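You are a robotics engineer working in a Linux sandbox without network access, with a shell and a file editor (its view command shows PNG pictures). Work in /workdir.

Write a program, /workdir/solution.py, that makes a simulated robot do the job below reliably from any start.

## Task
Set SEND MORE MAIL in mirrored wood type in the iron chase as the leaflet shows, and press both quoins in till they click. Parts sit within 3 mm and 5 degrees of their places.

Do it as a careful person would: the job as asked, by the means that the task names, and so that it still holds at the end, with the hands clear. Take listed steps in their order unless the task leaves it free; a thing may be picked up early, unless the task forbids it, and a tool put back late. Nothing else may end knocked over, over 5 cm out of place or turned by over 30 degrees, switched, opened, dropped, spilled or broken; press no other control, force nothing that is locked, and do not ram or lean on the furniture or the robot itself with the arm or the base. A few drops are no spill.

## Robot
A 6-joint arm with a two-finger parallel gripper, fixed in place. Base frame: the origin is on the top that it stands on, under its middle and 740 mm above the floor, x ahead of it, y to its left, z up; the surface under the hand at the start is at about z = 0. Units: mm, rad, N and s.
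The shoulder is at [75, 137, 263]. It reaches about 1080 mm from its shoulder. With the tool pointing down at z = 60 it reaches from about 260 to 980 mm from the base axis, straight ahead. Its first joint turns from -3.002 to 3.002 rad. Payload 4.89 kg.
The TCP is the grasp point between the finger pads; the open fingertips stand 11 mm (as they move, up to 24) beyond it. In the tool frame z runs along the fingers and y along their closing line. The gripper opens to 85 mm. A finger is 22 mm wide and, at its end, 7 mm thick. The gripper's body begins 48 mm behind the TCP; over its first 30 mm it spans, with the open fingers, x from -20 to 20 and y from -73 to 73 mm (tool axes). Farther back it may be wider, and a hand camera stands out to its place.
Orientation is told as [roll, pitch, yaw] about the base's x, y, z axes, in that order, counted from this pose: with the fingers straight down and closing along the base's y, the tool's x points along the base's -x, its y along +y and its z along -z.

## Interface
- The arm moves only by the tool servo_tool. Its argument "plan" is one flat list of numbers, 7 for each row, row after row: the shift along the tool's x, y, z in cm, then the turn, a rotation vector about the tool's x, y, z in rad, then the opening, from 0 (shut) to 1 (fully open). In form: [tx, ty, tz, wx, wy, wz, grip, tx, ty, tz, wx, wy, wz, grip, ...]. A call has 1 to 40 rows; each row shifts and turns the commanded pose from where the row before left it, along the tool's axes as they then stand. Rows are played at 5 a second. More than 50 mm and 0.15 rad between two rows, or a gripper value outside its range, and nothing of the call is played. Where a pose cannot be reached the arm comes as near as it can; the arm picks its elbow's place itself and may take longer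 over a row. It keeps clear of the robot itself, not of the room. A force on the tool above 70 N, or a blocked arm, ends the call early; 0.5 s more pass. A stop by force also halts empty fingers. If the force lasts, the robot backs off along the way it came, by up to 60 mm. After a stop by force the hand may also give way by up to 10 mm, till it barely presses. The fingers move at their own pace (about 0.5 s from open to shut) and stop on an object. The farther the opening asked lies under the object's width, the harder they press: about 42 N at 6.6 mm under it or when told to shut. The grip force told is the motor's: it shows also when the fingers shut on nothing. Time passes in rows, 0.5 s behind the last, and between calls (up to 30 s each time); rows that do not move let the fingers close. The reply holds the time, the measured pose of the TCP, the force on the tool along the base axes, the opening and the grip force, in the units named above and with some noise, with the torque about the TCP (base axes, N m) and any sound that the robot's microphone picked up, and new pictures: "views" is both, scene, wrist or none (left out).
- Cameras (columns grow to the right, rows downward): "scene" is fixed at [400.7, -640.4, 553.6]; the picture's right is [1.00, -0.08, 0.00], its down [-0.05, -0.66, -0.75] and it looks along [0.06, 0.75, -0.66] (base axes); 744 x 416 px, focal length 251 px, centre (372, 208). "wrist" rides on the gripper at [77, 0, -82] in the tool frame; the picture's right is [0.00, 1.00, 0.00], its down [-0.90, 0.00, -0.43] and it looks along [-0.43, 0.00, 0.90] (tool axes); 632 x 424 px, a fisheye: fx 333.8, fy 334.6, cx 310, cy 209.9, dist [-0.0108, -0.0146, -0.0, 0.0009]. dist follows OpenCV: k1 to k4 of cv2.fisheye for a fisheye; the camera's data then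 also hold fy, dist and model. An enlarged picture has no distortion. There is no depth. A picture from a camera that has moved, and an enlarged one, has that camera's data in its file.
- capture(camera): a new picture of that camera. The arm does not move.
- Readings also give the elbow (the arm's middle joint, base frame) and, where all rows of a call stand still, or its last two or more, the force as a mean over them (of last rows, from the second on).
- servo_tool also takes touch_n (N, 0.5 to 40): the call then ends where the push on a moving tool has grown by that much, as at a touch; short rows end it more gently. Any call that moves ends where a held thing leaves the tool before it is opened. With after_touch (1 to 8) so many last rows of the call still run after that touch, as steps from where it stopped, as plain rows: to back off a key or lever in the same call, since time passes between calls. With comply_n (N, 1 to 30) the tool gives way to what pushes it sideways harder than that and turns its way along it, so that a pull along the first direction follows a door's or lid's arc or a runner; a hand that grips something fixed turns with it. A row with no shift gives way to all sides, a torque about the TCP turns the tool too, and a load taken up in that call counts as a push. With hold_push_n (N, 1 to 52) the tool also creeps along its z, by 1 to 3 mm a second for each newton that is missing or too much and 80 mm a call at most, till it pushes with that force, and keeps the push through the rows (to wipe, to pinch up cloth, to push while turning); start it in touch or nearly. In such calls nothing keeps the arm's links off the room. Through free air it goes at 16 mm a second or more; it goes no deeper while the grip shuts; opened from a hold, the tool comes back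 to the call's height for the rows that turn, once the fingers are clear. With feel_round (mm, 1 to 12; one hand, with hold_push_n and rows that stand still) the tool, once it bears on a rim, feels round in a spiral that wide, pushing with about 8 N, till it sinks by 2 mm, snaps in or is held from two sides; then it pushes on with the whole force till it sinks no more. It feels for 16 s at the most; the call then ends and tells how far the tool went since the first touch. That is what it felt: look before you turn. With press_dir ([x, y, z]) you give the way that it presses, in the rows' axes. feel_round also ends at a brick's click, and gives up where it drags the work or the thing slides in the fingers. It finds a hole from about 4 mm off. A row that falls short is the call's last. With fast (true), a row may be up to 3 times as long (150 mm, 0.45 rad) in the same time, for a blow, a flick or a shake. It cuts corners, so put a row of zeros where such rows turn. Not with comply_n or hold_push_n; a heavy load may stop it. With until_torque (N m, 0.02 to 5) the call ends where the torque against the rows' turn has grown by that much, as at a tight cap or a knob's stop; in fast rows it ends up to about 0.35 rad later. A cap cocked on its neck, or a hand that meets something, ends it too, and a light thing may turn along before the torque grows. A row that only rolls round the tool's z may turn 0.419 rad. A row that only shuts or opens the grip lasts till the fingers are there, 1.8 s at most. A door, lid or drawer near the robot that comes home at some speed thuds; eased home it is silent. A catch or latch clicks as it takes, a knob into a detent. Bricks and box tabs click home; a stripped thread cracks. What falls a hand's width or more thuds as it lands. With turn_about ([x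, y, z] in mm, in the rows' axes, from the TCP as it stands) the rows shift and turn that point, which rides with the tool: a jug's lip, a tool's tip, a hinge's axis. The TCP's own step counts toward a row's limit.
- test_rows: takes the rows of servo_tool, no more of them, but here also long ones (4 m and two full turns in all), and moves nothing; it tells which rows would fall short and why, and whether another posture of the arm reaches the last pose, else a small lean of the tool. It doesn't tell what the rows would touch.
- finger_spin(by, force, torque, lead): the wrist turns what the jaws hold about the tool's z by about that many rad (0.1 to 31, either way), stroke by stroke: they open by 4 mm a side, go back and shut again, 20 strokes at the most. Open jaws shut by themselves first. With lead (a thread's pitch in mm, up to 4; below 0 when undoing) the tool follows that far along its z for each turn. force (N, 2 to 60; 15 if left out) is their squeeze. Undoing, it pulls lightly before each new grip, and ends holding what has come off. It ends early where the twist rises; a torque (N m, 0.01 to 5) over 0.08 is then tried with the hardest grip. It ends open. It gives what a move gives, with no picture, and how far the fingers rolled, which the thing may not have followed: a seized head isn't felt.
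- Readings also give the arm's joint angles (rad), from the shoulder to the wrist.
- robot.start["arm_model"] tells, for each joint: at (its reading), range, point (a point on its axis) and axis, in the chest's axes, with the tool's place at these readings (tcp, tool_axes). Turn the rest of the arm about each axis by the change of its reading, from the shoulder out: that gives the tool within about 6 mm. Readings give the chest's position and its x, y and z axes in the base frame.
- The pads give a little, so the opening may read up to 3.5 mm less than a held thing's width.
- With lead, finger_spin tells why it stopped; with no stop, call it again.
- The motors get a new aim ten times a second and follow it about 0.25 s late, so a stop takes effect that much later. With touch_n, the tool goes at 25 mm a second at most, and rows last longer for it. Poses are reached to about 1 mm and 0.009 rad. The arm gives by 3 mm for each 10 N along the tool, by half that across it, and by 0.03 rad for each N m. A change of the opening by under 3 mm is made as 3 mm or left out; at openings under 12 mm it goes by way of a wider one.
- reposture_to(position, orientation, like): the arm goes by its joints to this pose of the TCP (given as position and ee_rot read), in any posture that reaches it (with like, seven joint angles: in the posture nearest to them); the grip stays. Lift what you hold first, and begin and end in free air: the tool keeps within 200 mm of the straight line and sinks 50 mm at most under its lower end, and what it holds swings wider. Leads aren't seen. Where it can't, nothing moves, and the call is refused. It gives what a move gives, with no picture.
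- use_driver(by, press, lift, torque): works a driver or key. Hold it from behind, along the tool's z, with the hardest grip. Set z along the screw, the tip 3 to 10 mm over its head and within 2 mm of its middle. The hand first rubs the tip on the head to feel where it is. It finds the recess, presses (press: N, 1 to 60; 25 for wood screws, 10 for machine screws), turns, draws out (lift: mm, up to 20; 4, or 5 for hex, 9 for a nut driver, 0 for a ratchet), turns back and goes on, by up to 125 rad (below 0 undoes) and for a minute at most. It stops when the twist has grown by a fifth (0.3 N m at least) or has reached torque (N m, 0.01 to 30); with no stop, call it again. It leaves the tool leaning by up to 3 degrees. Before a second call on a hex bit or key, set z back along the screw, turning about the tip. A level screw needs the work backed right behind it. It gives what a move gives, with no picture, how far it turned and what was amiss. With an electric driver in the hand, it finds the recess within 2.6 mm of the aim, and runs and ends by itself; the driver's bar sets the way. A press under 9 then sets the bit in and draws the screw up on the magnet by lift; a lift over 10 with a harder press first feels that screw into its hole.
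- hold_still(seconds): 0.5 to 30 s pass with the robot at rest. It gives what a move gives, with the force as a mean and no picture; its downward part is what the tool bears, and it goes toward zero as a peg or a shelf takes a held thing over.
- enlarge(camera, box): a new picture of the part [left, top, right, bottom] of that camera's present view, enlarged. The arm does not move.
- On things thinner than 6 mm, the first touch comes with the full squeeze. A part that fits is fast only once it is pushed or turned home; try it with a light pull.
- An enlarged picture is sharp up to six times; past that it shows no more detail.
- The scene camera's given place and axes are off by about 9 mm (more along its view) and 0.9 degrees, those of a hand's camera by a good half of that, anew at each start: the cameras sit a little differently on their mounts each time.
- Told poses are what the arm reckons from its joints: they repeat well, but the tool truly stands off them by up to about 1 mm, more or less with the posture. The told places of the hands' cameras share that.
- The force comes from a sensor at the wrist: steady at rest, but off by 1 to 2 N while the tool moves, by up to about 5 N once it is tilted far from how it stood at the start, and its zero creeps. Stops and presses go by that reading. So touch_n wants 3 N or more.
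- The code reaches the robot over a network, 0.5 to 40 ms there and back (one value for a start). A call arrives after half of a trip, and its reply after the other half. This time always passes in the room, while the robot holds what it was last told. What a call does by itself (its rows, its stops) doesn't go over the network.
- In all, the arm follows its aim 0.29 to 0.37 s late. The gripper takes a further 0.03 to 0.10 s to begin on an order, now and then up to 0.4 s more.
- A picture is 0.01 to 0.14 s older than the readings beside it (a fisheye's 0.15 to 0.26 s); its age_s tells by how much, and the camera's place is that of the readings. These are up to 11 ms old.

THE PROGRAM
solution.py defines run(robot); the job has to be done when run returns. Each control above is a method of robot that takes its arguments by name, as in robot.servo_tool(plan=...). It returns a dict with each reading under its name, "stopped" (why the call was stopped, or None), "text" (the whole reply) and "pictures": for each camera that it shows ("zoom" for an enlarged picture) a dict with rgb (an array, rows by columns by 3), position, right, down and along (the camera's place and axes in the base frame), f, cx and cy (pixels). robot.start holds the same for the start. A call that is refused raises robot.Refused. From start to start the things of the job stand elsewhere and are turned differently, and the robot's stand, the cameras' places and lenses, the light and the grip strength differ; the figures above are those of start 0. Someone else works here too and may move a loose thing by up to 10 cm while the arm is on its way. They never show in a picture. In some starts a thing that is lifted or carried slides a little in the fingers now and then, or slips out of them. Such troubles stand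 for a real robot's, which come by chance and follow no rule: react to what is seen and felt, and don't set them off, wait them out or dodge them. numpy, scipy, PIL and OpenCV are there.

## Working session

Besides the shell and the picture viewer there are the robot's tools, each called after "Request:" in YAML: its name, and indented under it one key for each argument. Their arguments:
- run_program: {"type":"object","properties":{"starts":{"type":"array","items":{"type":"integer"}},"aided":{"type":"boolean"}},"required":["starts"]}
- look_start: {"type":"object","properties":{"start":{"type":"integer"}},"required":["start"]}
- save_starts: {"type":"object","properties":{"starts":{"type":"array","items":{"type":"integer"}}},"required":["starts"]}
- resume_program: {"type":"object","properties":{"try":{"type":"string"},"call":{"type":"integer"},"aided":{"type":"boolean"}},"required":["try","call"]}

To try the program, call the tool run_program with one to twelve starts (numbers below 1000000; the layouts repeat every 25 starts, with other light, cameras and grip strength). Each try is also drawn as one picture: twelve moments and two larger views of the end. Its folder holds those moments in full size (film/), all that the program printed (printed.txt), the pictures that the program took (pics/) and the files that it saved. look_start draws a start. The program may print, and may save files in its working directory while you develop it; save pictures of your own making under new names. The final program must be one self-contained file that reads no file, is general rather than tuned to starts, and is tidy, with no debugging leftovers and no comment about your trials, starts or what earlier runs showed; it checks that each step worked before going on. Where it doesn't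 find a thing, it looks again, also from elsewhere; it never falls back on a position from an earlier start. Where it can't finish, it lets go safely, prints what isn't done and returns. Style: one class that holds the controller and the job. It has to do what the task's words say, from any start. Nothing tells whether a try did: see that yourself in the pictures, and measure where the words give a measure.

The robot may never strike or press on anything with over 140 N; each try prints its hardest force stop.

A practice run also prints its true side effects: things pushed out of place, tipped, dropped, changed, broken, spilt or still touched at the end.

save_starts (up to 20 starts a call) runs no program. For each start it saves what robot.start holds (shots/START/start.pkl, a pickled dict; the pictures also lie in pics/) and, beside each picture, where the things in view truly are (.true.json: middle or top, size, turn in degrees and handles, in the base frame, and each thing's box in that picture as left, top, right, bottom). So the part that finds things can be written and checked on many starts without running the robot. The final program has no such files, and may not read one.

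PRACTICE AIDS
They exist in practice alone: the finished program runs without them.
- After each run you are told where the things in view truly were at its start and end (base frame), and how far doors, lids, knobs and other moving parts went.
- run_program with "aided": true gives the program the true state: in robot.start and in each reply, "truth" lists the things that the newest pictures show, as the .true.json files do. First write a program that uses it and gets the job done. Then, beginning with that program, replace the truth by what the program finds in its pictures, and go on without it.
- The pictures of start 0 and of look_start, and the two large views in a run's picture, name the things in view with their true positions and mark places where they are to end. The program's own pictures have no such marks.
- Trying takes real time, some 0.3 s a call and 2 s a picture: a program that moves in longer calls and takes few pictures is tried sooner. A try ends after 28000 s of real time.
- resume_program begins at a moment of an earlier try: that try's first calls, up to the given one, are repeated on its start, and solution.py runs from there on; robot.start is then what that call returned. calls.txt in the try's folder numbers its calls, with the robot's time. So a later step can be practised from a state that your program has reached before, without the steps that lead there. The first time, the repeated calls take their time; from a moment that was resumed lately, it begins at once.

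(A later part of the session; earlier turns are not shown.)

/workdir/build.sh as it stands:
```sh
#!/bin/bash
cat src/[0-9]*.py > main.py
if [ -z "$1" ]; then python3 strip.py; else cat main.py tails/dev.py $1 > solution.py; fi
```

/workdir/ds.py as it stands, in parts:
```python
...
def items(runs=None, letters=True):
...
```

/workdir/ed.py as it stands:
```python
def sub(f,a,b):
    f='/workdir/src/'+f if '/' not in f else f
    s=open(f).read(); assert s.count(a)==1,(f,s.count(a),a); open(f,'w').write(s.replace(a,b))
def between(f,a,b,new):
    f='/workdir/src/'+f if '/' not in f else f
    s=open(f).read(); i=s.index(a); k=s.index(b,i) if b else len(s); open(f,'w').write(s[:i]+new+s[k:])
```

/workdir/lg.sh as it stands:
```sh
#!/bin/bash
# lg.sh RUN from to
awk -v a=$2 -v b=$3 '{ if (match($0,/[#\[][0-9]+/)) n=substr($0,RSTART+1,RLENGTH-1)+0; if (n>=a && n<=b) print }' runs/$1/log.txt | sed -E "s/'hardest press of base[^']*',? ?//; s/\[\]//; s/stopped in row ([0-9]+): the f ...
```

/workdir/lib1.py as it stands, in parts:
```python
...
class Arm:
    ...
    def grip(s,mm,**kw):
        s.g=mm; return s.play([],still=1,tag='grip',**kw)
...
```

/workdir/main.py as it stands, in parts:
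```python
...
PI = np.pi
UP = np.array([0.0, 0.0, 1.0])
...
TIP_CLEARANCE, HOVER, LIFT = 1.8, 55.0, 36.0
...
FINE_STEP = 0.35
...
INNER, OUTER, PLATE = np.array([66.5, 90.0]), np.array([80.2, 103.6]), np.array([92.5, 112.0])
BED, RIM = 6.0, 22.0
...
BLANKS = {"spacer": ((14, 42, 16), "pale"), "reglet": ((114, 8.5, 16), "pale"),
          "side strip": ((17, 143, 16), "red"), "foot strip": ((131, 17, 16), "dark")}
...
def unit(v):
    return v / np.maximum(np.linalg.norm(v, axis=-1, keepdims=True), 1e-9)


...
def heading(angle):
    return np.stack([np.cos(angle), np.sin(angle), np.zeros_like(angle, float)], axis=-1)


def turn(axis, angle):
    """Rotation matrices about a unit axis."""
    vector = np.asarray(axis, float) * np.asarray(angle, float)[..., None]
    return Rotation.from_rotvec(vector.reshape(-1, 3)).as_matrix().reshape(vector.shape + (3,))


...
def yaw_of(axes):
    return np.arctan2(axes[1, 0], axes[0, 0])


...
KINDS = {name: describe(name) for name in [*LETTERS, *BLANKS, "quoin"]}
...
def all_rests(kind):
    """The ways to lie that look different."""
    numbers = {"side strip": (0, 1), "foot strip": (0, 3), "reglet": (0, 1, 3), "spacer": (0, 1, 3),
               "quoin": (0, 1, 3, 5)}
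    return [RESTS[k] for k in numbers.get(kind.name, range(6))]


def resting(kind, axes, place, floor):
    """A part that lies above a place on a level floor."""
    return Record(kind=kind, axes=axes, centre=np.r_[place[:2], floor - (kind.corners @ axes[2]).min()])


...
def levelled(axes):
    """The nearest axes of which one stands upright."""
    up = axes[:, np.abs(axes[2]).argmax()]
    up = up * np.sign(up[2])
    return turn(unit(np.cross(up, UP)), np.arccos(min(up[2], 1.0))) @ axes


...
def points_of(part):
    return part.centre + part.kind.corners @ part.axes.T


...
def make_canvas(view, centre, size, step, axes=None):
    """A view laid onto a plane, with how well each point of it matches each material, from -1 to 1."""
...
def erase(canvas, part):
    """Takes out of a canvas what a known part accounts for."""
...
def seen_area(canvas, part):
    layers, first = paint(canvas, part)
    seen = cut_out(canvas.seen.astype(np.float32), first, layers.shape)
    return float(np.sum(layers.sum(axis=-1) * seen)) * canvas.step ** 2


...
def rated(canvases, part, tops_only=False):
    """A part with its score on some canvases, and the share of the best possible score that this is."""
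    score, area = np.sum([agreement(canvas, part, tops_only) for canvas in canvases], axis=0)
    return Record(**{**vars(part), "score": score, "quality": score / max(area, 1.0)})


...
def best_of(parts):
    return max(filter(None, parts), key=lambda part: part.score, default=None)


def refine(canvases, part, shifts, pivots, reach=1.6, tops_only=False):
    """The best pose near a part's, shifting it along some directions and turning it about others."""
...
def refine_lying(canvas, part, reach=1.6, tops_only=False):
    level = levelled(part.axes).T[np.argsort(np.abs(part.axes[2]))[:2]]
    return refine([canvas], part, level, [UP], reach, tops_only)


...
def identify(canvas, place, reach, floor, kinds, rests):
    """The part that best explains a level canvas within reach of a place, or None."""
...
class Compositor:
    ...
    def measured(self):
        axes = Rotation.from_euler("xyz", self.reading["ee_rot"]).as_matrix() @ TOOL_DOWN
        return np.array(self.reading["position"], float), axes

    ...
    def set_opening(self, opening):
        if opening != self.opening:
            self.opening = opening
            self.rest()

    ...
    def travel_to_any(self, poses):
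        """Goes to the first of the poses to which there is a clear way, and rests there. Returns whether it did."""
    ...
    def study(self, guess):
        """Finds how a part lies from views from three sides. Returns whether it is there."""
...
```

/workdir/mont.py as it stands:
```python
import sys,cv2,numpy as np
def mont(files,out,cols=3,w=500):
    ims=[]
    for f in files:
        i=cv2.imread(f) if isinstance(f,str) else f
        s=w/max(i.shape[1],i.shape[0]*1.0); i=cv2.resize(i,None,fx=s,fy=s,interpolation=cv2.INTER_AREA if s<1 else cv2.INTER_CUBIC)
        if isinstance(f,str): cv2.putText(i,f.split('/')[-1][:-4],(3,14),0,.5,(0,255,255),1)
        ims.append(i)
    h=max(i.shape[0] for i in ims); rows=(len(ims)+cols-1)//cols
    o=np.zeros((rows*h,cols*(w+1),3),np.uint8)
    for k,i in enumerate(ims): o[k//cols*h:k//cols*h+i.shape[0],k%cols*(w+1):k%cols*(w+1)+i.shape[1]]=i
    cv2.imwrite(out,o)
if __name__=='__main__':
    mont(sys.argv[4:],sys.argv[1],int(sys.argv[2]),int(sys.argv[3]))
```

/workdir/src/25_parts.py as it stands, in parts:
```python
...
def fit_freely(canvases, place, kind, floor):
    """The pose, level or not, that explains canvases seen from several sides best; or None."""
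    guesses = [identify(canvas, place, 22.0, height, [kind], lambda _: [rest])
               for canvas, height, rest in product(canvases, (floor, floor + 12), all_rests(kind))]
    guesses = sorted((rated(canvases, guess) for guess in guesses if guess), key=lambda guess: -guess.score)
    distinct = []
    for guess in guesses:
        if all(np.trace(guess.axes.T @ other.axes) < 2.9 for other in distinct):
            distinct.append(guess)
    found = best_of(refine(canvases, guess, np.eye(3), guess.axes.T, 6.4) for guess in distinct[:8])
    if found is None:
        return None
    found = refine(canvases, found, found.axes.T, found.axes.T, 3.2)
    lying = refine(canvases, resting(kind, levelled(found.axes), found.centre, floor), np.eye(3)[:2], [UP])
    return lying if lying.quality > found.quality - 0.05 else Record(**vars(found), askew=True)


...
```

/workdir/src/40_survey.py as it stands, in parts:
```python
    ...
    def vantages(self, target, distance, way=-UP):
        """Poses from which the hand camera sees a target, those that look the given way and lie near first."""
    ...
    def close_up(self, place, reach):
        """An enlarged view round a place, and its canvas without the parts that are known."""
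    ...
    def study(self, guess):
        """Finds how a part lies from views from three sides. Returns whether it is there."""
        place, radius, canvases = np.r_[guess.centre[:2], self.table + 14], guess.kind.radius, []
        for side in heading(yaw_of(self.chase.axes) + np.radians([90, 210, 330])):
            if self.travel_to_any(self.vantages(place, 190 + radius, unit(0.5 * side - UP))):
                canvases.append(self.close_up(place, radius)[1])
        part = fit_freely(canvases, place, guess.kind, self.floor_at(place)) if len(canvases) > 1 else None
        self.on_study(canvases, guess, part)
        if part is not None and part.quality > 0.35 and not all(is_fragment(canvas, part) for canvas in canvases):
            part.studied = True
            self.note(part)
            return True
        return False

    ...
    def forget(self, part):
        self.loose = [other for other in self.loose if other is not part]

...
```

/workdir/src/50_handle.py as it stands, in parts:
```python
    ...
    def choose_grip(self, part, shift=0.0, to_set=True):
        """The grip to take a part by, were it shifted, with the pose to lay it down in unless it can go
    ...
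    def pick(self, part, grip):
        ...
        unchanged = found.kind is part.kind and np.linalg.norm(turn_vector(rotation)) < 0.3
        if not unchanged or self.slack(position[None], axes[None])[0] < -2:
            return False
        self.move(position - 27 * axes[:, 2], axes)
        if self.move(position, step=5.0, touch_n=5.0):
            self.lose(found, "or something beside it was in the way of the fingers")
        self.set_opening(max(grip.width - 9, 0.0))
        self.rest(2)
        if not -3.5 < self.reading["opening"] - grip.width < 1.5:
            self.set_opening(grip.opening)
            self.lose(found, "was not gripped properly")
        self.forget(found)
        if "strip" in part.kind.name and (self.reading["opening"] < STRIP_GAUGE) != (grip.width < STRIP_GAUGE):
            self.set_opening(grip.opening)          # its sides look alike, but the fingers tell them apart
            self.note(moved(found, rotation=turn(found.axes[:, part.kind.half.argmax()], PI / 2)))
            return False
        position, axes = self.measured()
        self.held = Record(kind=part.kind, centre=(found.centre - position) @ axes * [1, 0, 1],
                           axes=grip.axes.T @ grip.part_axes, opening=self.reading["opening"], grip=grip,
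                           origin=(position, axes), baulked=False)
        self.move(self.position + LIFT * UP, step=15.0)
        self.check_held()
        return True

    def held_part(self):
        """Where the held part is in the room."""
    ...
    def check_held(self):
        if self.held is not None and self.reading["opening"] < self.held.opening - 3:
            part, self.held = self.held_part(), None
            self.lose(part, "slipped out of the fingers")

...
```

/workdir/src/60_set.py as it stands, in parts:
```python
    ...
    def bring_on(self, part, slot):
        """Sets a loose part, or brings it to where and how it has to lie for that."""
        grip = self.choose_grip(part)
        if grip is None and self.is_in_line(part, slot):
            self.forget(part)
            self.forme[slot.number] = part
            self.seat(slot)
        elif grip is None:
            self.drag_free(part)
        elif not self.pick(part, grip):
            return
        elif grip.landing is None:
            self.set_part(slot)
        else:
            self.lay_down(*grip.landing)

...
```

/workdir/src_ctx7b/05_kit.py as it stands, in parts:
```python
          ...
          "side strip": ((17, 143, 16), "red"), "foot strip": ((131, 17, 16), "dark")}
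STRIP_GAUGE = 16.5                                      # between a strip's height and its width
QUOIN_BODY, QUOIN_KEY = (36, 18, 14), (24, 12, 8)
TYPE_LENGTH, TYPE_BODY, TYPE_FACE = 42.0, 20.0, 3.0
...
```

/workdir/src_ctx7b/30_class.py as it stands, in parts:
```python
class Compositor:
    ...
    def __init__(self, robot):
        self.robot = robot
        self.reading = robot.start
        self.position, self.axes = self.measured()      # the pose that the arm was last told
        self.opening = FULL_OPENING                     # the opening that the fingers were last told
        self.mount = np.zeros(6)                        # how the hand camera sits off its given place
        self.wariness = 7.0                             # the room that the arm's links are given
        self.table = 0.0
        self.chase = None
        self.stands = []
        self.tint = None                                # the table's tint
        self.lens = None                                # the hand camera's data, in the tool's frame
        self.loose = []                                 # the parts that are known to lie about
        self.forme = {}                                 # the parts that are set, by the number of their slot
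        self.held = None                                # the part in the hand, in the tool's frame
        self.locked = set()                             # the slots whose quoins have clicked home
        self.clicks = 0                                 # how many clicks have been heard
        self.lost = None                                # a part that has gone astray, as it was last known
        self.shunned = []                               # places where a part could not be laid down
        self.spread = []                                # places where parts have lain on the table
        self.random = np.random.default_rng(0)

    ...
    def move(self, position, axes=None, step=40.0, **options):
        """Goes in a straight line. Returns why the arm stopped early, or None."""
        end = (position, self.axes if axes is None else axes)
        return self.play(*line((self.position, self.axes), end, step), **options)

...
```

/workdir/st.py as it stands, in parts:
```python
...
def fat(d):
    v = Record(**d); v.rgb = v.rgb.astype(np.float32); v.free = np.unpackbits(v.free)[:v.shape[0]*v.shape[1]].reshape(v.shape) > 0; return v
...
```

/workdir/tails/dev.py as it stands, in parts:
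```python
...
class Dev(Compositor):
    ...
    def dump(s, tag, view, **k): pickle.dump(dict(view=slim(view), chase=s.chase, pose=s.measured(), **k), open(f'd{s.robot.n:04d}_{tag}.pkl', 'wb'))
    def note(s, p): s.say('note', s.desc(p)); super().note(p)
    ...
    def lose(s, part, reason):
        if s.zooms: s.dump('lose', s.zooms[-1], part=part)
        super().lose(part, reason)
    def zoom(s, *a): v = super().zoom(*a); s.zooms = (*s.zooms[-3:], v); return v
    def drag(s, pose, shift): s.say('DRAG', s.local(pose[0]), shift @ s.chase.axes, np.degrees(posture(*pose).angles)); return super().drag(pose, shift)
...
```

```bash
cd /workdir; ./lg.sh 043_start25 400 600 230 | grep -v "enlarge$\|capture$" | grep "^\[\| T \|op [0-9]\.[0-9] " | head -70
```

```text
 #401 t674 rows6 T [-350.5 -19.3 28.2] F [0.3, 1.4, 0.8] op 21.9 0.1 
 #402 t675 rows1 [-350.5 -19.3 28.1] F [0.4, 1.5, 0.6] op 8.4 44.3 
 #403 t676 rows2 [-350.5 -19.3 28.2] F [0.8, 1.1, 0.7] op 8.4 44.9 
 #404 t678 rows3 [-350.6 -18.9 64. ] F [0.3, 0.7, 0.6] op 8.4 44.6 
 #405 t682 rows19 [3.9 -42.2 69.2] F [0.2, 0.6, 0.7] op 8.4 44.6 
 #407 t685 rows3 [3.9 -42.2 69.2] F [0.1, 0.4, 0.9] op 0.0 33.3 
[407] INJECT reglet [3.9 -42.2 69.2]
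[407] TROUBLE the reglet slipped out of the fingers
 #408 t686 rows3 [3.9 -42.2 69.2] F [0.2, 0.4, 0.8] op 0.0 33.3 
[408] FILL 9 reglet
[427] STUDY reglet at [3.6 -30.7 10.3] up [0. 1. 0.] yaw 2.5 q 0.99 -> reglet at [2.5 -31.6 14. ] up [0. 0. 1.] yaw 2.1 q 0.94 False TRUE thin regl [4.2 -29.7 10.5] yaw 2 tilt 90 size [114.0, 8.0, 16.0]
[427] note reglet at [2.5 -31.6 14. ] up [0. 0. 1.] yaw 2.1 q 0.94
[427] grip reglet at [2.5 -31.6 14. ] up [0. 0. 1.] yaw 2.1 q 0.94 (array([-18.6, -0. , 0. , -65.7]), 0.0, np.float64(22.5), None) 0.0s
[429] note reglet at [4.1 -31.2 14. ] up [0. 0. 1.] yaw 2.1 q 0.96
 #431 t718 rows6 T [3.2 -31.3 34.1] F [0.8, 1.3, 0.5] op 22.8 0.0 
[434] TROUBLE the reglet was not gripped properly
[436] FILL 9 reglet
[454] STUDY reglet at [3.6 -31.5 10.3] up [0. 1. 0.] yaw 2.3 q 0.98 -> reglet at [4.1 -32.7 14. ] up [0. 0. 1.] yaw 1.5 q 0.94 False TRUE thin regl [4.2 -31.2 10.5] yaw 2 tilt 90 size [114.0, 8.0, 16.0]
[454] note reglet at [4.1 -32.7 14. ] up [0. 0. 1.] yaw 1.5 q 0.94
[454] grip reglet at [4.1 -32.7 14. ] up [0. 0. 1.] yaw 1.5 q 0.94 (array([-18.5, -0. , 0. , -65. ]), 0.0, np.float64(22.5), None) 0.0s
[456] note reglet at [3.8 -28.9 14. ] up [0. 0. 1.] yaw 1.5 q 0.96
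 #458 t756 rows6 T [3. -29.1 34.2] F [0.0, 1.1, 0.9] op 22.8 0.0 
[461] TROUBLE the reglet was not gripped properly
[463] FILL 9 reglet
[479] STUDY reglet at [3.8 -28.9 10.3] up [0. 1. 0.] yaw 1.5 q 0.99 -> reglet at [3.3 -29.8 14. ] up [-0. 0. 1.] yaw 1.1 q 0.94 False TRUE thin regl [3.5 -29. 10.5] yaw 1 tilt 90 size [114.0, 8.0, 16.0]
[479] note reglet at [3.3 -29.8 14. ] up [-0. 0. 1.] yaw 1.1 q 0.94
[479] grip reglet at [3.3 -29.8 14. ] up [-0. 0. 1.] yaw 1.1 q 0.94 (array([-18.5, -0. , 0. , -64.6]), 0.0, np.float64(22.5), None) 0.0s
[481] note reglet at [0. -26.6 14. ] up [-0. 0. 1.] yaw 1.1 q 0.96
 #483 t795 rows6 T [-0.4 -27.5 39.8] F [1.4, 0.4, 0.6] op 22.5 0.0 ['STOP6
[483] TROUBLE the reglet or something beside it was in the way of the fingers
[485] FILL 9 reglet
[487] INSPECT reglet off [-1.5 1.6 0. ] yaw 0.4 q 0.51
[506] STUDY reglet at [3.7 -28.9 10.3] up [0. 1. 0.] yaw 1.5 q 0.98 -> reglet at [2.5 -29.8 14. ] up [0. -0. 1.] yaw 1.3 q 0.94 False TRUE thin regl [3.5 -29. 10.5] yaw 1 tilt 90 size [114.0, 8.0, 16.0]
[506] note reglet at [2.5 -29.8 14. ] up [0. -0. 1.] yaw 1.3 q 0.94
[506] grip reglet at [2.5 -29.8 14. ] up [0. -0. 1.] yaw 1.3 q 0.94 (array([-18.6, 0. , -0. , -64.9]), 0.0, np.float64(22.5), None) 0.0s
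[508] note reglet at [1.4 -28.3 14. ] up [0. -0. 1.] yaw -1.8 q 0.96
 #510 t831 rows6 T [1.1 -28. 34.4] F [0.7, 0.8, 0.1] op 22.5 0.0 
[513] TROUBLE the reglet was not gripped properly
[515] FILL 9 reglet
[534] STUDY reglet at [3.2 -28.5 10.3] up [0. 1. 0.] yaw -2.3 q 1.00 -> reglet at [3.4 -29.4 14. ] up [-0. 0. 1.] yaw -2.4 q 0.94 False TRUE thin regl [3.5 -27.6 10.5] yaw -2 tilt 90 size [114.0, 8.0, 16.0]
[534] note reglet at [3.4 -29.4 14. ] up [-0. 0. 1.] yaw -2.4 q 0.94
[534] grip reglet at [3.4 -29.4 14. ] up [-0. 0. 1.] yaw -2.4 q 0.94 (array([-18.5, -0. , 0. , -61.1]), 0.0, np.float64(22.5), None) 0.0s
[536] note reglet at [3.5 -27.8 14. ] up [-0. 0. 1.] yaw -7.2 q 0.94
 #538 t870 rows6 T [2.9 -28. 33.9] F [0.8, 0.2, 1.6] op 22.5 0.0 
[541] TROUBLE the reglet was not gripped properly
[543] FILL 9 reglet
[560] STUDY reglet at [3. -28. 10.3] up [0. 1. 0.] yaw -7.5 q 0.99 -> reglet at [2.6 -29.2 14. ] up [0. 0. 1.] yaw -6.9 q 0.94 False TRUE thin regl [2.8 -28.3 10.5] yaw -7 tilt 90 size [114.0, 8.0, 16.0]
[560] note reglet at [2.6 -29.2 14. ] up [0. 0. 1.] yaw -6.9 q 0.94
[560] grip reglet at [2.6 -29.2 14. ] up [0. 0. 1.] yaw -6.9 q 0.94 (array([-18.5, -0. , 0. , -56.6]), 0.0, np.float64(22.5), None) 0.0s
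[562] note reglet at [1. -29. 14.] up [0. 0. 1.] yaw -5.3 q 0.96
 #564 t909 rows6 T [0.7 -28.5 34.5] F [0.0, 0.4, 0.4] op 21.9 0.1 
[567] TROUBLE the reglet was not gripped properly
[569] FILL 9 reglet
[588] STUDY reglet at [2.5 -29.1 10.3] up [0. 1. 0.] yaw -5.2 q 0.98 -> reglet at [2.4 -30. 14. ] up [-0. -0. 1.] yaw -4.3 q 0.94 False TRUE thin regl [2.8 -28.3 10.5] yaw -5 tilt 90 size [114.0, 8.0, 16.0]
[588] note reglet at [2.4 -30. 14. ] up [-0. -0. 1.] yaw -4.3 q 0.94
[588] grip reglet at [2.4 -30. 14. ] up [-0. -0. 1.] yaw -4.3 q 0.94 (array([-18.6, -0. , 0. , -59.2]), 0.0, np.float64(22.5), None) 0.0s
[590] note reglet at [3.1 -26.8 14. ] up [-0. -0. 1.] yaw -12.3 q 0.90
 #592 t948 rows6 T [1.5 -27.8 35.4] F [1.4, -1.7, 2.2] op 21.9 0.2 
[595] TROUBLE the reglet was not gripped properly
[598] TROUBLE the reglet was not gripped properly
[599] FILL 9 reglet
```

```bash
cd /workdir && cat st.py; ls runs/043_start25/*study*
```

```text
# st.py dumps... -> v/a.png : views of study dumps with the fitted part drawn, and the material map
from off import *
from mont import mont
PAL = dict(table=(90, 120, 90), grey=(160, 160, 160), wood=(40, 140, 230), dark=(40, 20, 60), pale=(170, 230, 250), red=(30, 30, 200), brass=(0, 255, 255))
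def fat(d):
    v = Record(**d); v.rgb = v.rgb.astype(np.float32); v.free = np.unpackbits(v.free)[:v.shape[0]*v.shape[1]].reshape(v.shape) > 0; return v
def overlay(v, parts, col=(0,255,0)):
    im = v.rgb.astype(np.uint8)[:, :, ::-1].copy()
    for p in parts:
        for c, a, h in boxes_of(p):
            q = project(v, c + corners(h) @ a.T)
            for i in range(8):
                for b in (1, 2, 4):
                    if not i & b: cv2.line(im, tuple(np.rint(q[i]*8).astype(int).tolist()), tuple(np.rint(q[i|b]*8).astype(int).tolist()), col, 1, cv2.LINE_AA, 3)
    return im
def matmap(v, place, size):
    c = make_canvas(v, place, size, FINE_STEP, v.axes); names = list(PAL)
    return np.array([PAL[n] for n in names], np.uint8)[np.argmax([c.matches[n] for n in names], 0)] * c.seen[..., None].astype(np.uint8)
if __name__ == '__main__':
    ims = []
    for f in sys.argv[1:]:
        d = pickle.load(open(f, 'rb')); vs = [fat(v) for v in d.get('views', [d.get('view')])]; p = d['part'] or d['guess']
        ims += [overlay(v, [p]) for v in vs] + [matmap(v, p.centre, 2 * p.kind.radius + 50) for v in vs]
    mont(ims, 'v/a.png', 6, 260)
runs/043_start25/d0250_study.pkl
runs/043_start25/d0427_study.pkl
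runs/043_start25/d0454_study.pkl
runs/043_start25/d0479_study.pkl
runs/043_start25/d0506_study.pkl
runs/043_start25/d0534_study.pkl
runs/043_start25/d0560_study.pkl
runs/043_start25/d0588_study.pkl
runs/043_start25/d0617_study.pkl
runs/043_start25/d0642_study.pkl
runs/043_start25/d0668_study.pkl
runs/043_start25/d0697_study.pkl
runs/043_start25/d0725_study.pkl
runs/043_start25/d0753_study.pkl
runs/043_start25/d0783_study.pkl
runs/043_start25/d0810_study.pkl
runs/043_start25/d0842_study.pkl
runs/043_start25/d0872_study.pkl
runs/043_start25/d0901_study.pkl
runs/043_start25/d0931_study.pkl
runs/043_start25/d0959_study.pkl
runs/043_start25/d0988_study.pkl
runs/043_start25/d1018_study.pkl
runs/043_start25/d1048_study.pkl
```

```bash
cd /workdir && ./build.sh tails/drops2.py && python3 st.py runs/043_start25/d0427_study.pkl runs/043_start25/d0560_study.pkl && cat t15.py
```

```text
from st import *
for f in sys.argv[1:]:
    d = pickle.load(open(f,'rb')); g = d['guess']; place = np.r_[g.centre[:2], 14]; kind = KINDS[g.kind.name]; t=time.time()
    cs = [make_canvas(fat(v), place, 2*kind.radius+90, FINE_STEP) for v in d['views']]
    for c in cs:
        for p in d['known']:
            p.kind = KINDS[p.kind.name]
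            if np.linalg.norm(p.centre - place) < p.kind.radius + kind.radius + 60:
                q = refine_lying(c, p, 0.8)
                if q.score > 0.4 * seen_area(c, q): erase(c, q)
    fl = d['table'] + BED * (np.abs(((place - d['chase'].centre) @ d['chase'].axes)[:2]) < OUTER).all()
    p = fit_freely(cs, place, kind, [fl]); print(f, kind.name, (p.centre - d['chase'].centre) @ d['chase'].axes, p.axes[2].round(2)*100, round(p.quality,2), is_askew(p), round(time.time()-t,1))
    d['part'] = p; pickle.dump(d, open('/tmp/' + f.split('/')[-1], 'wb'))
```

View /workdir/v/a.png

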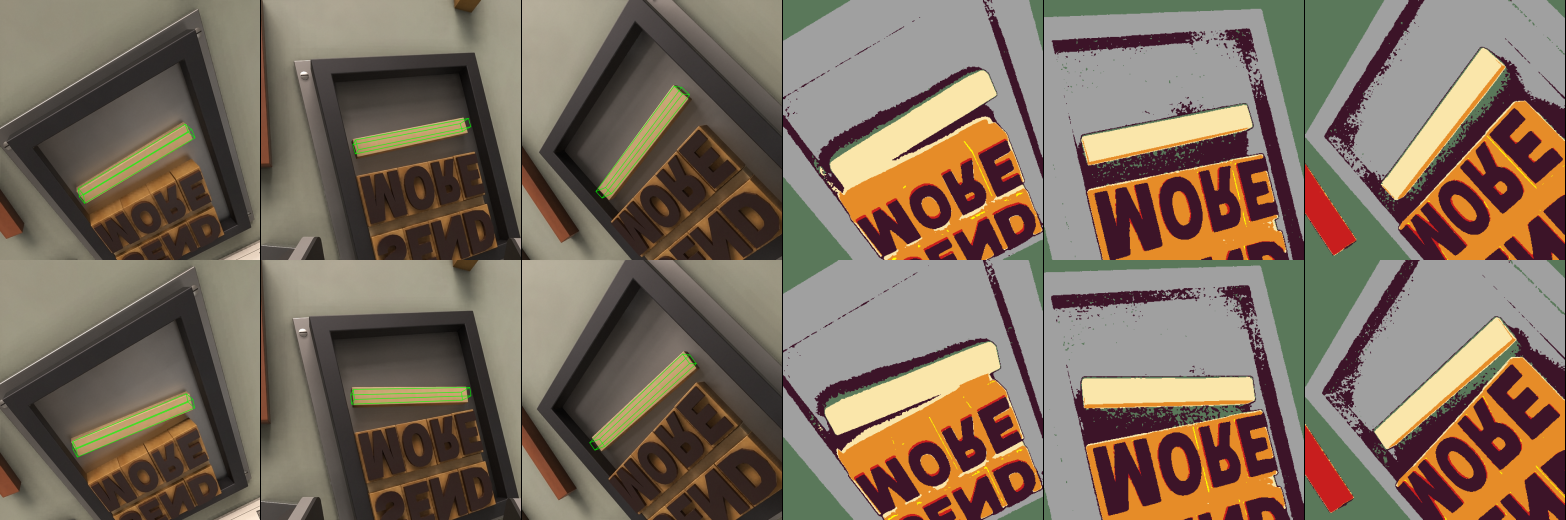

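```bash
cd /workdir && cat > t32.py <<'EOF'
from st import *
import glob
def load(f):
    d = pickle.load(open(f,'rb')); g = d['guess']; place = np.r_[g.centre[:2], d['table'] + 14]; kind = KINDS[g.kind.name]
    cs = [make_canvas(fat(v), place, 2*kind.radius+90, FINE_STEP) for v in d['views']]
    for c in cs:
        for p in d['known']:
            p.kind = KINDS[p.kind.name]
            if np.linalg.norm(p.centre - place) < p.kind.radius + kind.radius + 60:
                q = refine_lying(c, p, 0.8)
                if q.score > 0.4 * seen_area(c, q): erase(c, q)
    fl = d['table'] + BED * (np.abs(((place - d['chase'].centre) @ d['chase'].axes)[:2]) < OUTER).all()
    return d, cs, place, kind, fl
if __name__ == '__main__':
  for f in sys.argv[1:]:
    d, cs, place, kind, floor = load(f)
    guesses = [identify(canvas, place, 22.0, height, [kind], lambda _: [rest]) for canvas, height, rest in product(cs, (floor, floor + 12), all_rests(kind))]
    guesses = sorted((rated(cs, guess) for guess in guesses if guess), key=lambda guess: -guess.score)
    distinct = []
    for guess in guesses:
        if all(np.trace(guess.axes.T @ other.axes) < 2.9 for other in distinct): distinct.append(guess)
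    print(f)
    for g in distinct[:6]:
        a = refine(cs, g, np.eye(3), g.axes.T, 6.4); b = refine(cs, resting(kind, g.axes, g.centre, floor), np.eye(3)[:2], [UP], 3.2)
        print('  ', g.axes[2].round(1), round(g.score), '| free', a.axes[2].round(2)*100, round(a.centre[2],1), round(a.score), round(a.quality,2), '| lying', round(b.score), round(b.quality,2))
EOF
python3 t32.py runs/043_start25/d0427_study.pkl runs/043_start25/d0560_study.pkl runs/043_start25/d0479_study.pkl; grep -h "STUDY" runs/04[1-3]*/log.txt | wc -l
```

```text
runs/043_start25/d0427_study.pkl
   [0. 1. 0.] 5379 | free [ -0. 100.  -2.] 10.0 5407 0.83 | lying 5385 0.83
   [0. 0. 1.] 4745 | free [  3. -65.  76.] 12.5 5719 0.96 | lying 4745 0.94
   [-1.  0.  0.] -1564 | free [-97. -14.  21.] 53.7 705 0.12 | lying -1236 -0.17
   [-1.  0.  0.] -2417 | free [-97. -17.  18.] 56.5 753 0.12 | lying -1667 -0.23
   [-1.  0.  0.] -2917 | free [-87. -22. -44.] 37.7 1359 0.27 | lying -2738 -0.38
runs/043_start25/d0560_study.pkl
   [0. 1. 0.] 5318 | free [ -0. 100.  -2.] 10.2 5340 0.82 | lying 5340 0.83
   [0. 0. 1.] 4730 | free [ -0. -65.  76.] 11.9 5694 0.96 | lying 4753 0.94
   [-1.  0.  0.] -2260 | free [-96. -29.  -8.] 50.5 294 0.05 | lying -2024 -0.29
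   [-1.  0.  0.] -2920 | free [-99.  16.   1.] 67.3 -1736 -0.22 | lying -1982 -0.28
   [-1.  0.  0.] -3264 | free [-96.  29.   3.] 57.7 717 0.11 | lying -2257 -0.31
   [-1.  0.  0.] -4549 | free [-94.  15. -29.] 31.3 1828 0.38 | lying -2247 -0.31
runs/043_start25/d0479_study.pkl
   [0. 1. 0.] 5330 | free [ -0. 100.   4.] 10.4 5376 0.83 | lying 5347 0.82
   [0. 0. 1.] 4719 | free [  3. -66.  75.] 12.8 5691 0.95 | lying 4729 0.94
   [-1.  0.  0.] -1765 | free [-96. -13.  23.] 52.5 499 0.09 | lying -1447 -0.21
   [-1.  0.  0.] -2830 | free [-95. -31.   1.] 53.7 77 0.01 | lying -2701 -0.37
   [-1.  0.  0.] -3456 | free [-94.  -6. -35.] 23.3 1178 0.27 | lying -1960 -0.26
107
```

```bash
cd /workdir && cat > t33.py <<'EOF'
# collect candidates for all study dumps with truth; cache in data/study.pkl
from t32 import *
import re, os
from multiprocessing import Pool
def cases():
    out = []
    for log in sorted(glob.glob('runs/0[34]*/log.txt')):
        n = 0
        for l in open(log):
            m = re.match(r'\[(\d+)\] STUDY (.*?) at .*TRUE (.*?) \[(.*?)\] yaw (\S+) tilt (\S+) size', l)
            if m and os.path.exists(f := f'{os.path.dirname(log)}/d{int(m[1]):04d}_study.pkl'):
                name = m[2]; tn = m[3]
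                ok = tn.startswith('letter ' + name.lower()) if len(name) == 1 else name[:4] in tn or (name == 'spacer' and 'blank' in tn)
                n += 1
                if ok and not ('043_start25' in f and int(m[1]) > 570) and not ('042_start28' in f and int(m[1]) > 730): out.append((f, np.array(m[4].split(), float), float(m[6])))
    return out
def work(case):
    f, c, tilt = case; res = {}
    d, cs, place, kind, floor = load(f)
    for variant in (0, 1):
        if variant:
            if kind.blocks[0][2] != 'pale': res[1] = res[0]; break
            for k in cs: k.matches['pale'] = np.maximum(k.matches['pale'], np.minimum(k.matches['wood'], 0.0))
        guesses = [identify(canvas, place, 22.0, height, [kind], lambda _: [rest]) for canvas, height, rest in product(cs, (floor, floor + 12), all_rests(kind))]
        guesses = sorted((rated(cs, guess) for guess in guesses if guess), key=lambda guess: -guess.score)
        distinct = []
        for guess in guesses:
            if all(np.trace(guess.axes.T @ other.axes) < 2.9 for other in distinct): distinct.append(guess)
        found = best_of(refine(cs, guess, np.eye(3), guess.axes.T, 6.4) for guess in distinct[:8])
        found = refine(cs, found, found.axes.T, found.axes.T, 3.2)
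        lying = [refine(cs, resting(kind, levelled(g.axes), g.centre, floor), np.eye(3)[:2], [UP]) for g in [found] + distinct[:3]]
        res[variant] = found, lying
    return f, c, tilt, d['chase'], floor, res
if __name__ == '__main__':
    cs = cases(); print(len(cs), flush=True)
    with Pool(2) as p: pickle.dump(p.map(work, cs, 1), open('data/study.pkl', 'wb'))
EOF
time OMP_NUM_THREADS=1 timeout 570 python3 t33.py
```

```text
112
real	4m7.572s
user	8m8.107s
sys	0m1.599s
```

```bash
cd /workdir && cat > t34.py <<'EOF'
from t32 import *
R = pickle.load(open('data/study.pkl','rb'))
def tilt(p): return np.degrees(np.arccos(np.clip(p.axes[2,2],-1,1)))
def terr(p, t):
    a = tilt(p)
    return min(abs(a-t), abs(180-a-t)) if p.kind.name in BLANKS else abs(a-t)
def zc(p): z = points_of(p)[:,2]; return (z.min()+z.max())/2
bad = {k: 0 for k in ('old','new0','new1')}
for f, c, t, chase, floor, res in R:
    out = {}
    found, lying = res[0]
    out['old'] = (lying[0], False) if lying[0].quality > found.quality - 0.05 else (found, True)
    for v in (0, 1):
        found, lying = res[v]; l = best_of(lying)
        out[f'new{v}'] = (l, False) if l.score > (1 - 0.05 / found.quality) * found.score else (found, True)
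    truly_level = min(t % 90, -t % 90) < 3 and any(abs(c[2] + chase.centre[2] - zc(l)) < 1.6 and terr(l, t) < 5 for l in res[0][1] + res[1][1])
    flags = {k: (terr(p, t) > 15 or abs(zc(p) - chase.centre[2] - c[2]) > 3.5) + 2 * (a == truly_level) for k, (p, a) in out.items()}
    if any(flags.values()):
        found, lying = res[1]; l = best_of(lying)
        print(f[5:-10], found.kind.name[:6], 'true', c.round(), t, 'level' if truly_level else 'ASKEW', flags, f'| free {tilt(found):.0f} z{zc(found):.0f} {found.score:.0f} q{found.quality:.2f} | ly {tilt(l):.0f} z{zc(l):.0f} {l.score:.0f} q{l.quality:.2f}')
EOF
python3 t34.py
```

```text
031_start0/d3345 reglet true [10. -7. 14.] 0.0 level {'old': np.int64(1), 'new0': np.int64(1), 'new1': np.int64(3)} | free 80 z54 0 q0.00 | ly 90 z63 0 q0.00
031_start2/d0491 L true [-138.    9.   11.] 90.0 level {'old': np.int64(3), 'new0': np.int64(1), 'new1': np.int64(1)} | free 178 z10 3261 q0.84 | ly 180 z12 3162 q0.79
031_start2/d0580 L true [-209.  -18.   11.] 90.0 level {'old': np.int64(3), 'new0': np.int64(0), 'new1': np.int64(0)} | free 174 z10 3172 q0.83 | ly 90 z11 3071 q0.76
034_start9/d0237 E true [-415.  125.   13.] 0.0 level {'old': np.int64(3), 'new0': np.int64(0), 'new1': np.int64(0)} | free 4 z7 3956 q0.89 | ly 0 z11 3888 q0.84
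041_start27/d0474 reglet true [-286. -152.    4.] 90.0 level {'old': np.int64(3), 'new0': np.int64(0), 'new1': np.int64(0)} | free 51 z4 5563 q0.96 | ly 90 z4 5502 q0.91
041_start27/d0930 side s true [-155.   -5.    8.] 0.0 level {'old': np.int64(2), 'new0': np.int64(0), 'new1': np.int64(0)} | free 10 z8 7241 q0.82 | ly 0 z8 6967 q0.75
042_start28/d0656 side s true [-57.   8.  26.] 56.0 ASKEW {'old': np.int64(1), 'new0': np.int64(1), 'new1': np.int64(1)} | free 27 z26 10664 q0.95 | ly 0 z14 7351 q0.75
042_start28/d0678 side s true [-58.   8.  27.] 50.0 ASKEW {'old': np.int64(1), 'new0': np.int64(1), 'new1': np.int64(1)} | free 34 z27 11069 q0.96 | ly 0 z14 7620 q0.77
042_start28/d0703 side s true [-56.   3.  15.] 90.0 ASKEW {'old': np.int64(3), 'new0': np.int64(1), 'new1': np.int64(1)} | free 16 z18 6969 q0.69 | ly 0 z14 6370 q0.65
042_start28/d0723 side s true [-56.   3.  15.] 90.0 ASKEW {'old': np.int64(3), 'new0': np.int64(3), 'new1': np.int64(3)} | free 19 z18 6949 q0.67 | ly 0 z14 6442 q0.66
043_start25/d0427 reglet true [  4. -30.  10.] 90.0 level {'old': np.int64(1), 'new0': np.int64(3), 'new1': np.int64(0)} | free 91 z10 5869 q0.90 | ly 90 z10 5847 q0.90
043_start25/d0454 reglet true [  4. -31.  10.] 90.0 level {'old': np.int64(1), 'new0': np.int64(0), 'new1': np.int64(0)} | free 90 z10 5868 q0.90 | ly 90 z10 5837 q0.90
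043_start25/d0479 reglet true [  4. -29.  10.] 90.0 level {'old': np.int64(1), 'new0': np.int64(3), 'new1': np.int64(0)} | free 89 z11 5864 q0.90 | ly 90 z10 5839 q0.90
043_start25/d0506 reglet true [  4. -29.  10.] 90.0 level {'old': np.int64(1), 'new0': np.int64(3), 'new1': np.int64(0)} | free 91 z10 5850 q0.90 | ly 90 z10 5847 q0.90
043_start25/d0534 reglet true [  4. -28.  10.] 90.0 level {'old': np.int64(1), 'new0': np.int64(3), 'new1': np.int64(0)} | free 91 z10 5842 q0.90 | ly 90 z10 5834 q0.90
043_start25/d0560 reglet true [  3. -28.  10.] 90.0 level {'old': np.int64(1), 'new0': np.int64(3), 'new1': np.int64(0)} | free 90 z10 5823 q0.90 | ly 90 z10 5823 q0.90
043_start31/d0695 side s true [-58.   8.  14.] 0.0 level {'old': np.int64(0), 'new0': np.int64(3), 'new1': np.int64(3)} | free 17 z17 7566 q0.75 | ly 0 z14 6907 q0.71/workdir/t34.py:15: RuntimeWarning: divide by zero encountered in scalar divide
  out[f'new{v}'] = (l, False) if l.score > (1 - 0.05 / found.quality) * found.score else (found, True)
/workdir/t34.py:15: RuntimeWarning: invalid value encountered in scalar multiply
  out[f'new{v}'] = (l, False) if l.score > (1 - 0.05 / found.quality) * found.score else (found, True)
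```

```bash
cd /workdir && sed -i "s/if l.score > (1 - 0.05 \/ found.quality) \* found.score else/if l.score > 0.94 * found.score or l.quality > found.quality - 0.05 else/" t34.py && python3 t34.py | grep -v "'new1': np.int64(0)"; cat > /tmp/e5.py <<'EOF'
import sys; sys.path.insert(0,'/workdir')
from ed import *
sub('25_parts.py','''    lying = refine(canvases, resting(kind, levelled(found.axes), found.centre, floor), np.eye(3)[:2], [UP])
    return lying if lying.quality > found.quality - 0.05 else Record(**vars(found), askew=True)
''','''    lying = best_of(refine(canvases, resting(kind, levelled(guess.axes), guess.centre, floor), np.eye(3)[:2], [UP])
                    for guess in [found] + distinct[:3])
    as_good = lying.score > 0.94 * found.score or lying.quality > found.quality - 0.05
    return lying if as_good else Record(**vars(found), askew=True)
''')
sub('40_survey.py','''        """Finds how a part lies from views from three sides. Returns whether it is there."""
        place, radius, canvases = np.r_[guess.centre[:2], self.table + 14], guess.kind.radius, []
        for side in heading(yaw_of(self.chase.axes) + np.radians([90, 210, 330])):
            if self.travel_to_any(self.vantages(place, 190 + radius, unit(0.5 * side - UP))):
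                canvases.append(self.close_up(place, radius)[1])
''','''        """Finds how a part lies from views from three sides and from above. Returns whether it is there."""
        place, radius, canvases = np.r_[guess.centre[:2], self.table + 14], guess.kind.radius, []
        for side in [*heading(yaw_of(self.chase.axes) + np.radians([90, 210, 330])), 0 * UP]:
            if self.travel_to_any(self.vantages(place, 190 + radius, unit(0.5 * side - UP))):
                canvas = self.close_up(place, radius)[1]
                canvas.matches["pale"] = np.maximum(canvas.matches["pale"], canvas.matches["wood"].clip(max=0.0))
                canvases.append(canvas)
''')
between('50_handle.py','''        if not -3.5 < self.reading["opening"] - grip.width < 1.5:''','''        position, axes = self.measured()
        self.held''','''        self.forget(found)
        misfits, closing = np.abs(2 * part.kind.half - self.reading["opening"]), np.abs(axes[:, 1] @ found.axes).argmax()
        if part.kind.name in BLANKS and misfits.min() < min(misfits[closing], 1.5):
            self.set_opening(grip.opening)          # its sides look alike, but the fingers tell them apart
            rolled = turn(found.axes[:, 3 - closing - misfits.argmin()], PI / 2) @ found.axes
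            self.note(resting(part.kind, rolled, found.centre, points_of(found)[:, 2].min()))
            return False
        if not -3.5 < self.reading["opening"] - grip.width < 1.5:
            self.set_opening(grip.opening)
            self.lose(found, "was not gripped properly")
''')
sub('05_kit.py','''STRIP_GAUGE = 16.5                                      # between a strip's height and its width
''','')
sub('/workdir/tails/dev.py',"s.zooms = (*s.zooms[-3:], v)","s.zooms = (*s.zooms[-4:], v)")
EOF
python3 /tmp/e5.py; grep -h "op [0-9.]* [2-5][0-9]\.[0-9]" runs/04*/log.txt | grep "rows2 " | sed -E 's/.* op ([0-9.]+) .*/\1/' | awk '$1>6 && $1<19' | sort -n | uniq -c
```

```text
031_start0/d3345 reglet true [10. -7. 14.] 0.0 level {'old': np.int64(1), 'new0': np.int64(1), 'new1': np.int64(1)} | free 80 z54 0 q0.00 | ly 90 z63 0 q0.00
031_start2/d0491 L true [-138.    9.   11.] 90.0 level {'old': np.int64(3), 'new0': np.int64(1), 'new1': np.int64(1)} | free 178 z10 3261 q0.84 | ly 180 z12 3162 q0.79
042_start28/d0656 side s true [-57.   8.  26.] 56.0 ASKEW {'old': np.int64(1), 'new0': np.int64(1), 'new1': np.int64(1)} | free 27 z26 10664 q0.95 | ly 0 z14 7351 q0.75
042_start28/d0678 side s true [-58.   8.  27.] 50.0 ASKEW {'old': np.int64(1), 'new0': np.int64(1), 'new1': np.int64(1)} | free 34 z27 11069 q0.96 | ly 0 z14 7620 q0.77
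042_start28/d0703 side s true [-56.   3.  15.] 90.0 ASKEW {'old': np.int64(3), 'new0': np.int64(3), 'new1': np.int64(3)} | free 16 z18 6969 q0.69 | ly 0 z14 6370 q0.65
042_start28/d0723 side s true [-56.   3.  15.] 90.0 ASKEW {'old': np.int64(3), 'new0': np.int64(3), 'new1': np.int64(3)} | free 19 z18 6949 q0.67 | ly 0 z14 6442 q0.66
     15 8.3
     39 8.4
     23 8.5
      5 11.9
     18 12.0
      2 12.1
      1 12.2
      1 12.7
      1 12.8
      1 12.9
      2 15.8
     35 15.9
     17 16.0
     19 16.1
      4 16.7
     14 16.8
      3 16.9
      3 17.1
      6 17.2
      2 17.3
```

```bash
cd /workdir && cat > /tmp/e6.py <<'EOF'
import sys; sys.path.insert(0,'/workdir')
from ed import *
sub('60_set.py','''        grip = self.choose_grip(part)
        if grip is None and self.is_in_line''','''        self.attempts += 1
        grip = self.choose_grip(part) if self.attempts % 4 else None      # three vain attempts call for a change
        if grip is None and self.is_in_line''')
sub('50_handle.py','''        self.move(self.position + LIFT * UP, step=15.0)
        self.check_held()
        return True
''','''        self.move(self.position + LIFT * UP, step=15.0)
        self.check_held()
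        self.attempts = 0
        return True
''')
sub('30_class.py','''        self.locked = set()  ''','''        self.attempts = 0                               # steps taken since a part was last lifted
        self.locked = set()  ''')
EOF
python3 /tmp/e6.py; ./lg.sh 043_start31 672 790 200 | grep -v "enlarge$\|capture$" | grep "^\[\| T " | head -70
```

```text
[674] INJECT side strip [-56.7 -18.3 71.3]
 #675 t1094 rows13 T [-57.3 -18.6 47.8] F [1.6, 0.9, 0.3] op 7.9 0.1 
[675] TROUBLE the side strip slipped out of the fingers
[677] FILL 15 side strip
[679] INSPECT side strip off [-1.2 -9.8 0. ] yaw 0.0 q 0.99
[686] note foot strip at [0.6 -65.8 14. ] up [0. 0. 1.] yaw -0.2 q 0.71
[695] STUDY side strip at [-59.3 7.1 14. ] up [0. 0. 1.] yaw 0.0 q 0.99 -> side strip at [-57.9 9.2 14. ] up [0. 0. 1.] yaw 0.1 q 0.68 False TRUE side furn [-57.8 8.4 14. ] yaw -180 tilt 0 size [17.0,
[695] note side strip at [-57.9 9.2 14. ] up [0. 0. 1.] yaw 0.1 q 0.68
[695] grip side strip at [-57.9 9.2 14. ] up [0. 0. 1.] yaw 0.1 q 0.68 None 0.7s
 #697 t1132 rows5 T [-52.8 -72.4 41.2] F [0.7, 1.5, 0.5] op 0.0 26.4 
 #698 t1135 rows10 T [-52.2 -59.6 41.5] F [1.8, 0.0, 0.3] op 0.0 26.9 ['STOP9
[700] short 0.1
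[702] INSPECT side strip off [-0.9 -1.3 0. ] yaw -0.1 q 0.99
[702] FILL 16 foot strip
[702] grip foot strip at [0.6 -65.8 14. ] up [0. 0. 1.] yaw -0.2 q 0.71 None 0.7s
 #704 t1144 rows5 T [-0.2 -80.4 41.1] F [1.9, 0.1, -0.2] op 0.0 26.9 
 #705 t1146 rows6 T [0.4 -69.7 40.8] F [1.2, 0.9, 0.1] op 0.0 27.0 
[707] short None
 #709 t1151 rows5 T [0.5 -80.3 41.5] F [0.6, 0.7, 1.0] op 0.0 26.8 
 #710 t1153 rows6 T [0.3 -69.3 41.8] F [2.0, 0.8, -0.4] op 0.0 26.9 
[712] short None
 #714 t1158 rows5 T [-0.3 -80. 41.7] F [1.5, 1.3, 0.2] op 0.0 27.1 
 #715 t1160 rows6 T [0.4 -69.5 42.4] F [1.0, 1.0, -0.3] op 0.0 26.3 
[717] short None
 #719 t1165 rows5 T [0.3 -79.9 41.6] F [2.0, 1.5, 0.4] op 0.0 26.8 
 #720 t1167 rows6 T [0.4 -69.8 41.3] F [0.4, 0.5, -0.1] op 0.0 26.7 
[722] short None
 #724 t1172 rows5 T [0.1 -80.4 41.9] F [1.2, 0.7, -0.1] op 0.0 27.2 
 #725 t1174 rows6 T [0. -69.9 41.6] F [1.8, 1.0, -0.4] op 0.0 26.6 
[727] short None
[727] TROUBLE the foot strip does not lie against the type
[728] FILL 16 foot strip
[728] grip foot strip at [372. -98.6 8. ] up [0. 0. 1.] yaw -25.6 q 0.86 (array([-4. , 23.2, 9.6, 158.6]), np.float64(0.4363323129985824), np.float64(31.0), array([-213.9, -43.1, 28.4])) 0.4s
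[730] note foot strip at [370.8 -97. 8. ] up [0. 0. 1.] yaw -26.0 q 0.97
 #732 t1189 rows6 T [361.8 -92.7 28.7] F [0.7, 0.0, 0.3] op 30.7 0.1 
 #737 t1199 rows5 T [-213.8 -42.9 37.5] F [1.7, -0.1, -1.3] op 16.8 29.8 
 #738 t1201 rows6 T [-213.8 -42.9 28.5] F [1.7, -0.4, 0.0] op 16.8 29.5 ['STOP6
[740] note foot strip at [-210. -52. 8.] up [0. -0. 1.] yaw -67.7 q 0.00
[741] grip foot strip at [-210. -52. 8.] up [0. -0. 1.] yaw -67.7 q 0.00 (array([-40.5, 0. , -0. , 162.2]), 0.0, np.float64(31.0), None) 0.0s
[743] note foot strip at [-210.4 -53.3 8. ] up [0. -0. 1.] yaw -68.0 q 0.91
 #745 t1210 rows6 T [-210.5 -53.6 35.2] F [1.6, 1.3, 0.2] op 30.7 0.0 
 #752 t1221 rows7 T [0.5 -74.2 48.5] F [1.3, 0.5, -0.3] op 16.8 30.0 
 #757 t1228 rows5 T [0. -80.4 46.2] F [1.2, 1.1, 0.6] op 0.0 27.0 ['STOP5
 #759 t1231 rows4 T [-0.4 -68.8 46.2] F [1.9, 0.0, 3.3] op 0.0 26.7 
[760] short None
 #762 t1235 rows5 T [0.2 -80.4 41.4] F [1.2, 0.9, -0.4] op 0.0 29.1 
 #763 t1237 rows6 T [-0.2 -76.3 41.3] F [2.6, 0.2, 0.0] op 0.0 29.0 ['STOP5
[765] short -0.2
[765] FILL 17 quoin
[765] grip quoin at [399.5 -195.7 9. ] up [0. 1. 0.] yaw 60.8 q 0.88 None 0.7s
 #767 t1248 rows11 T [28.5 285.4 265.4] F [0.6, 0.0, -1.1] op 45.1 0.0 
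 #770 t1259 rows40 T [224.3 287.5 265.4] F [0.2, -0.2, -1.2] op 2.9 32.7 
 #771 t1262 rows13 T [287.9 285.5 265.5] F [1.7, -0.6, -1.4] op 2.9 32.8 
[775] STAND True [289.3 132.3 0. ] -> [286.3 132.3 0. ] -0.0 room 293.0
 #777 t1280 rows11 T [38.3 404.8 264.5] F [1.1, 1.6, 0.7] op 44.9 0.0 
 #780 t1289 rows28 T [178.2 405.1 266.1] F [0.6, 1.6, 0.2] op 2.9 32.6 
[784] STAND True [179.4 557.3 0. ] -> [179.4 553.3 0. ] 179.5 room 150.0
[784] grip quoin at [399.5 -195.7 9. ] up [0. 1. 0.] yaw 60.8 q 0.88 (array([-7.4, 35.7, 14. , 161.4]), np.float64(0.6632251157578453), np.float64(50.0), array([-215. , -40.5, 26.7])) 0.7s
[787] note quoin at [400.6 -195.4 9. ] up [0. 1. 0.] yaw 60.5 q 0.90
 #789 t1309 rows6 T [389.2 -188.2 26.8] F [0.6, -1.3, -0.8] op 49.9 0.0 
```

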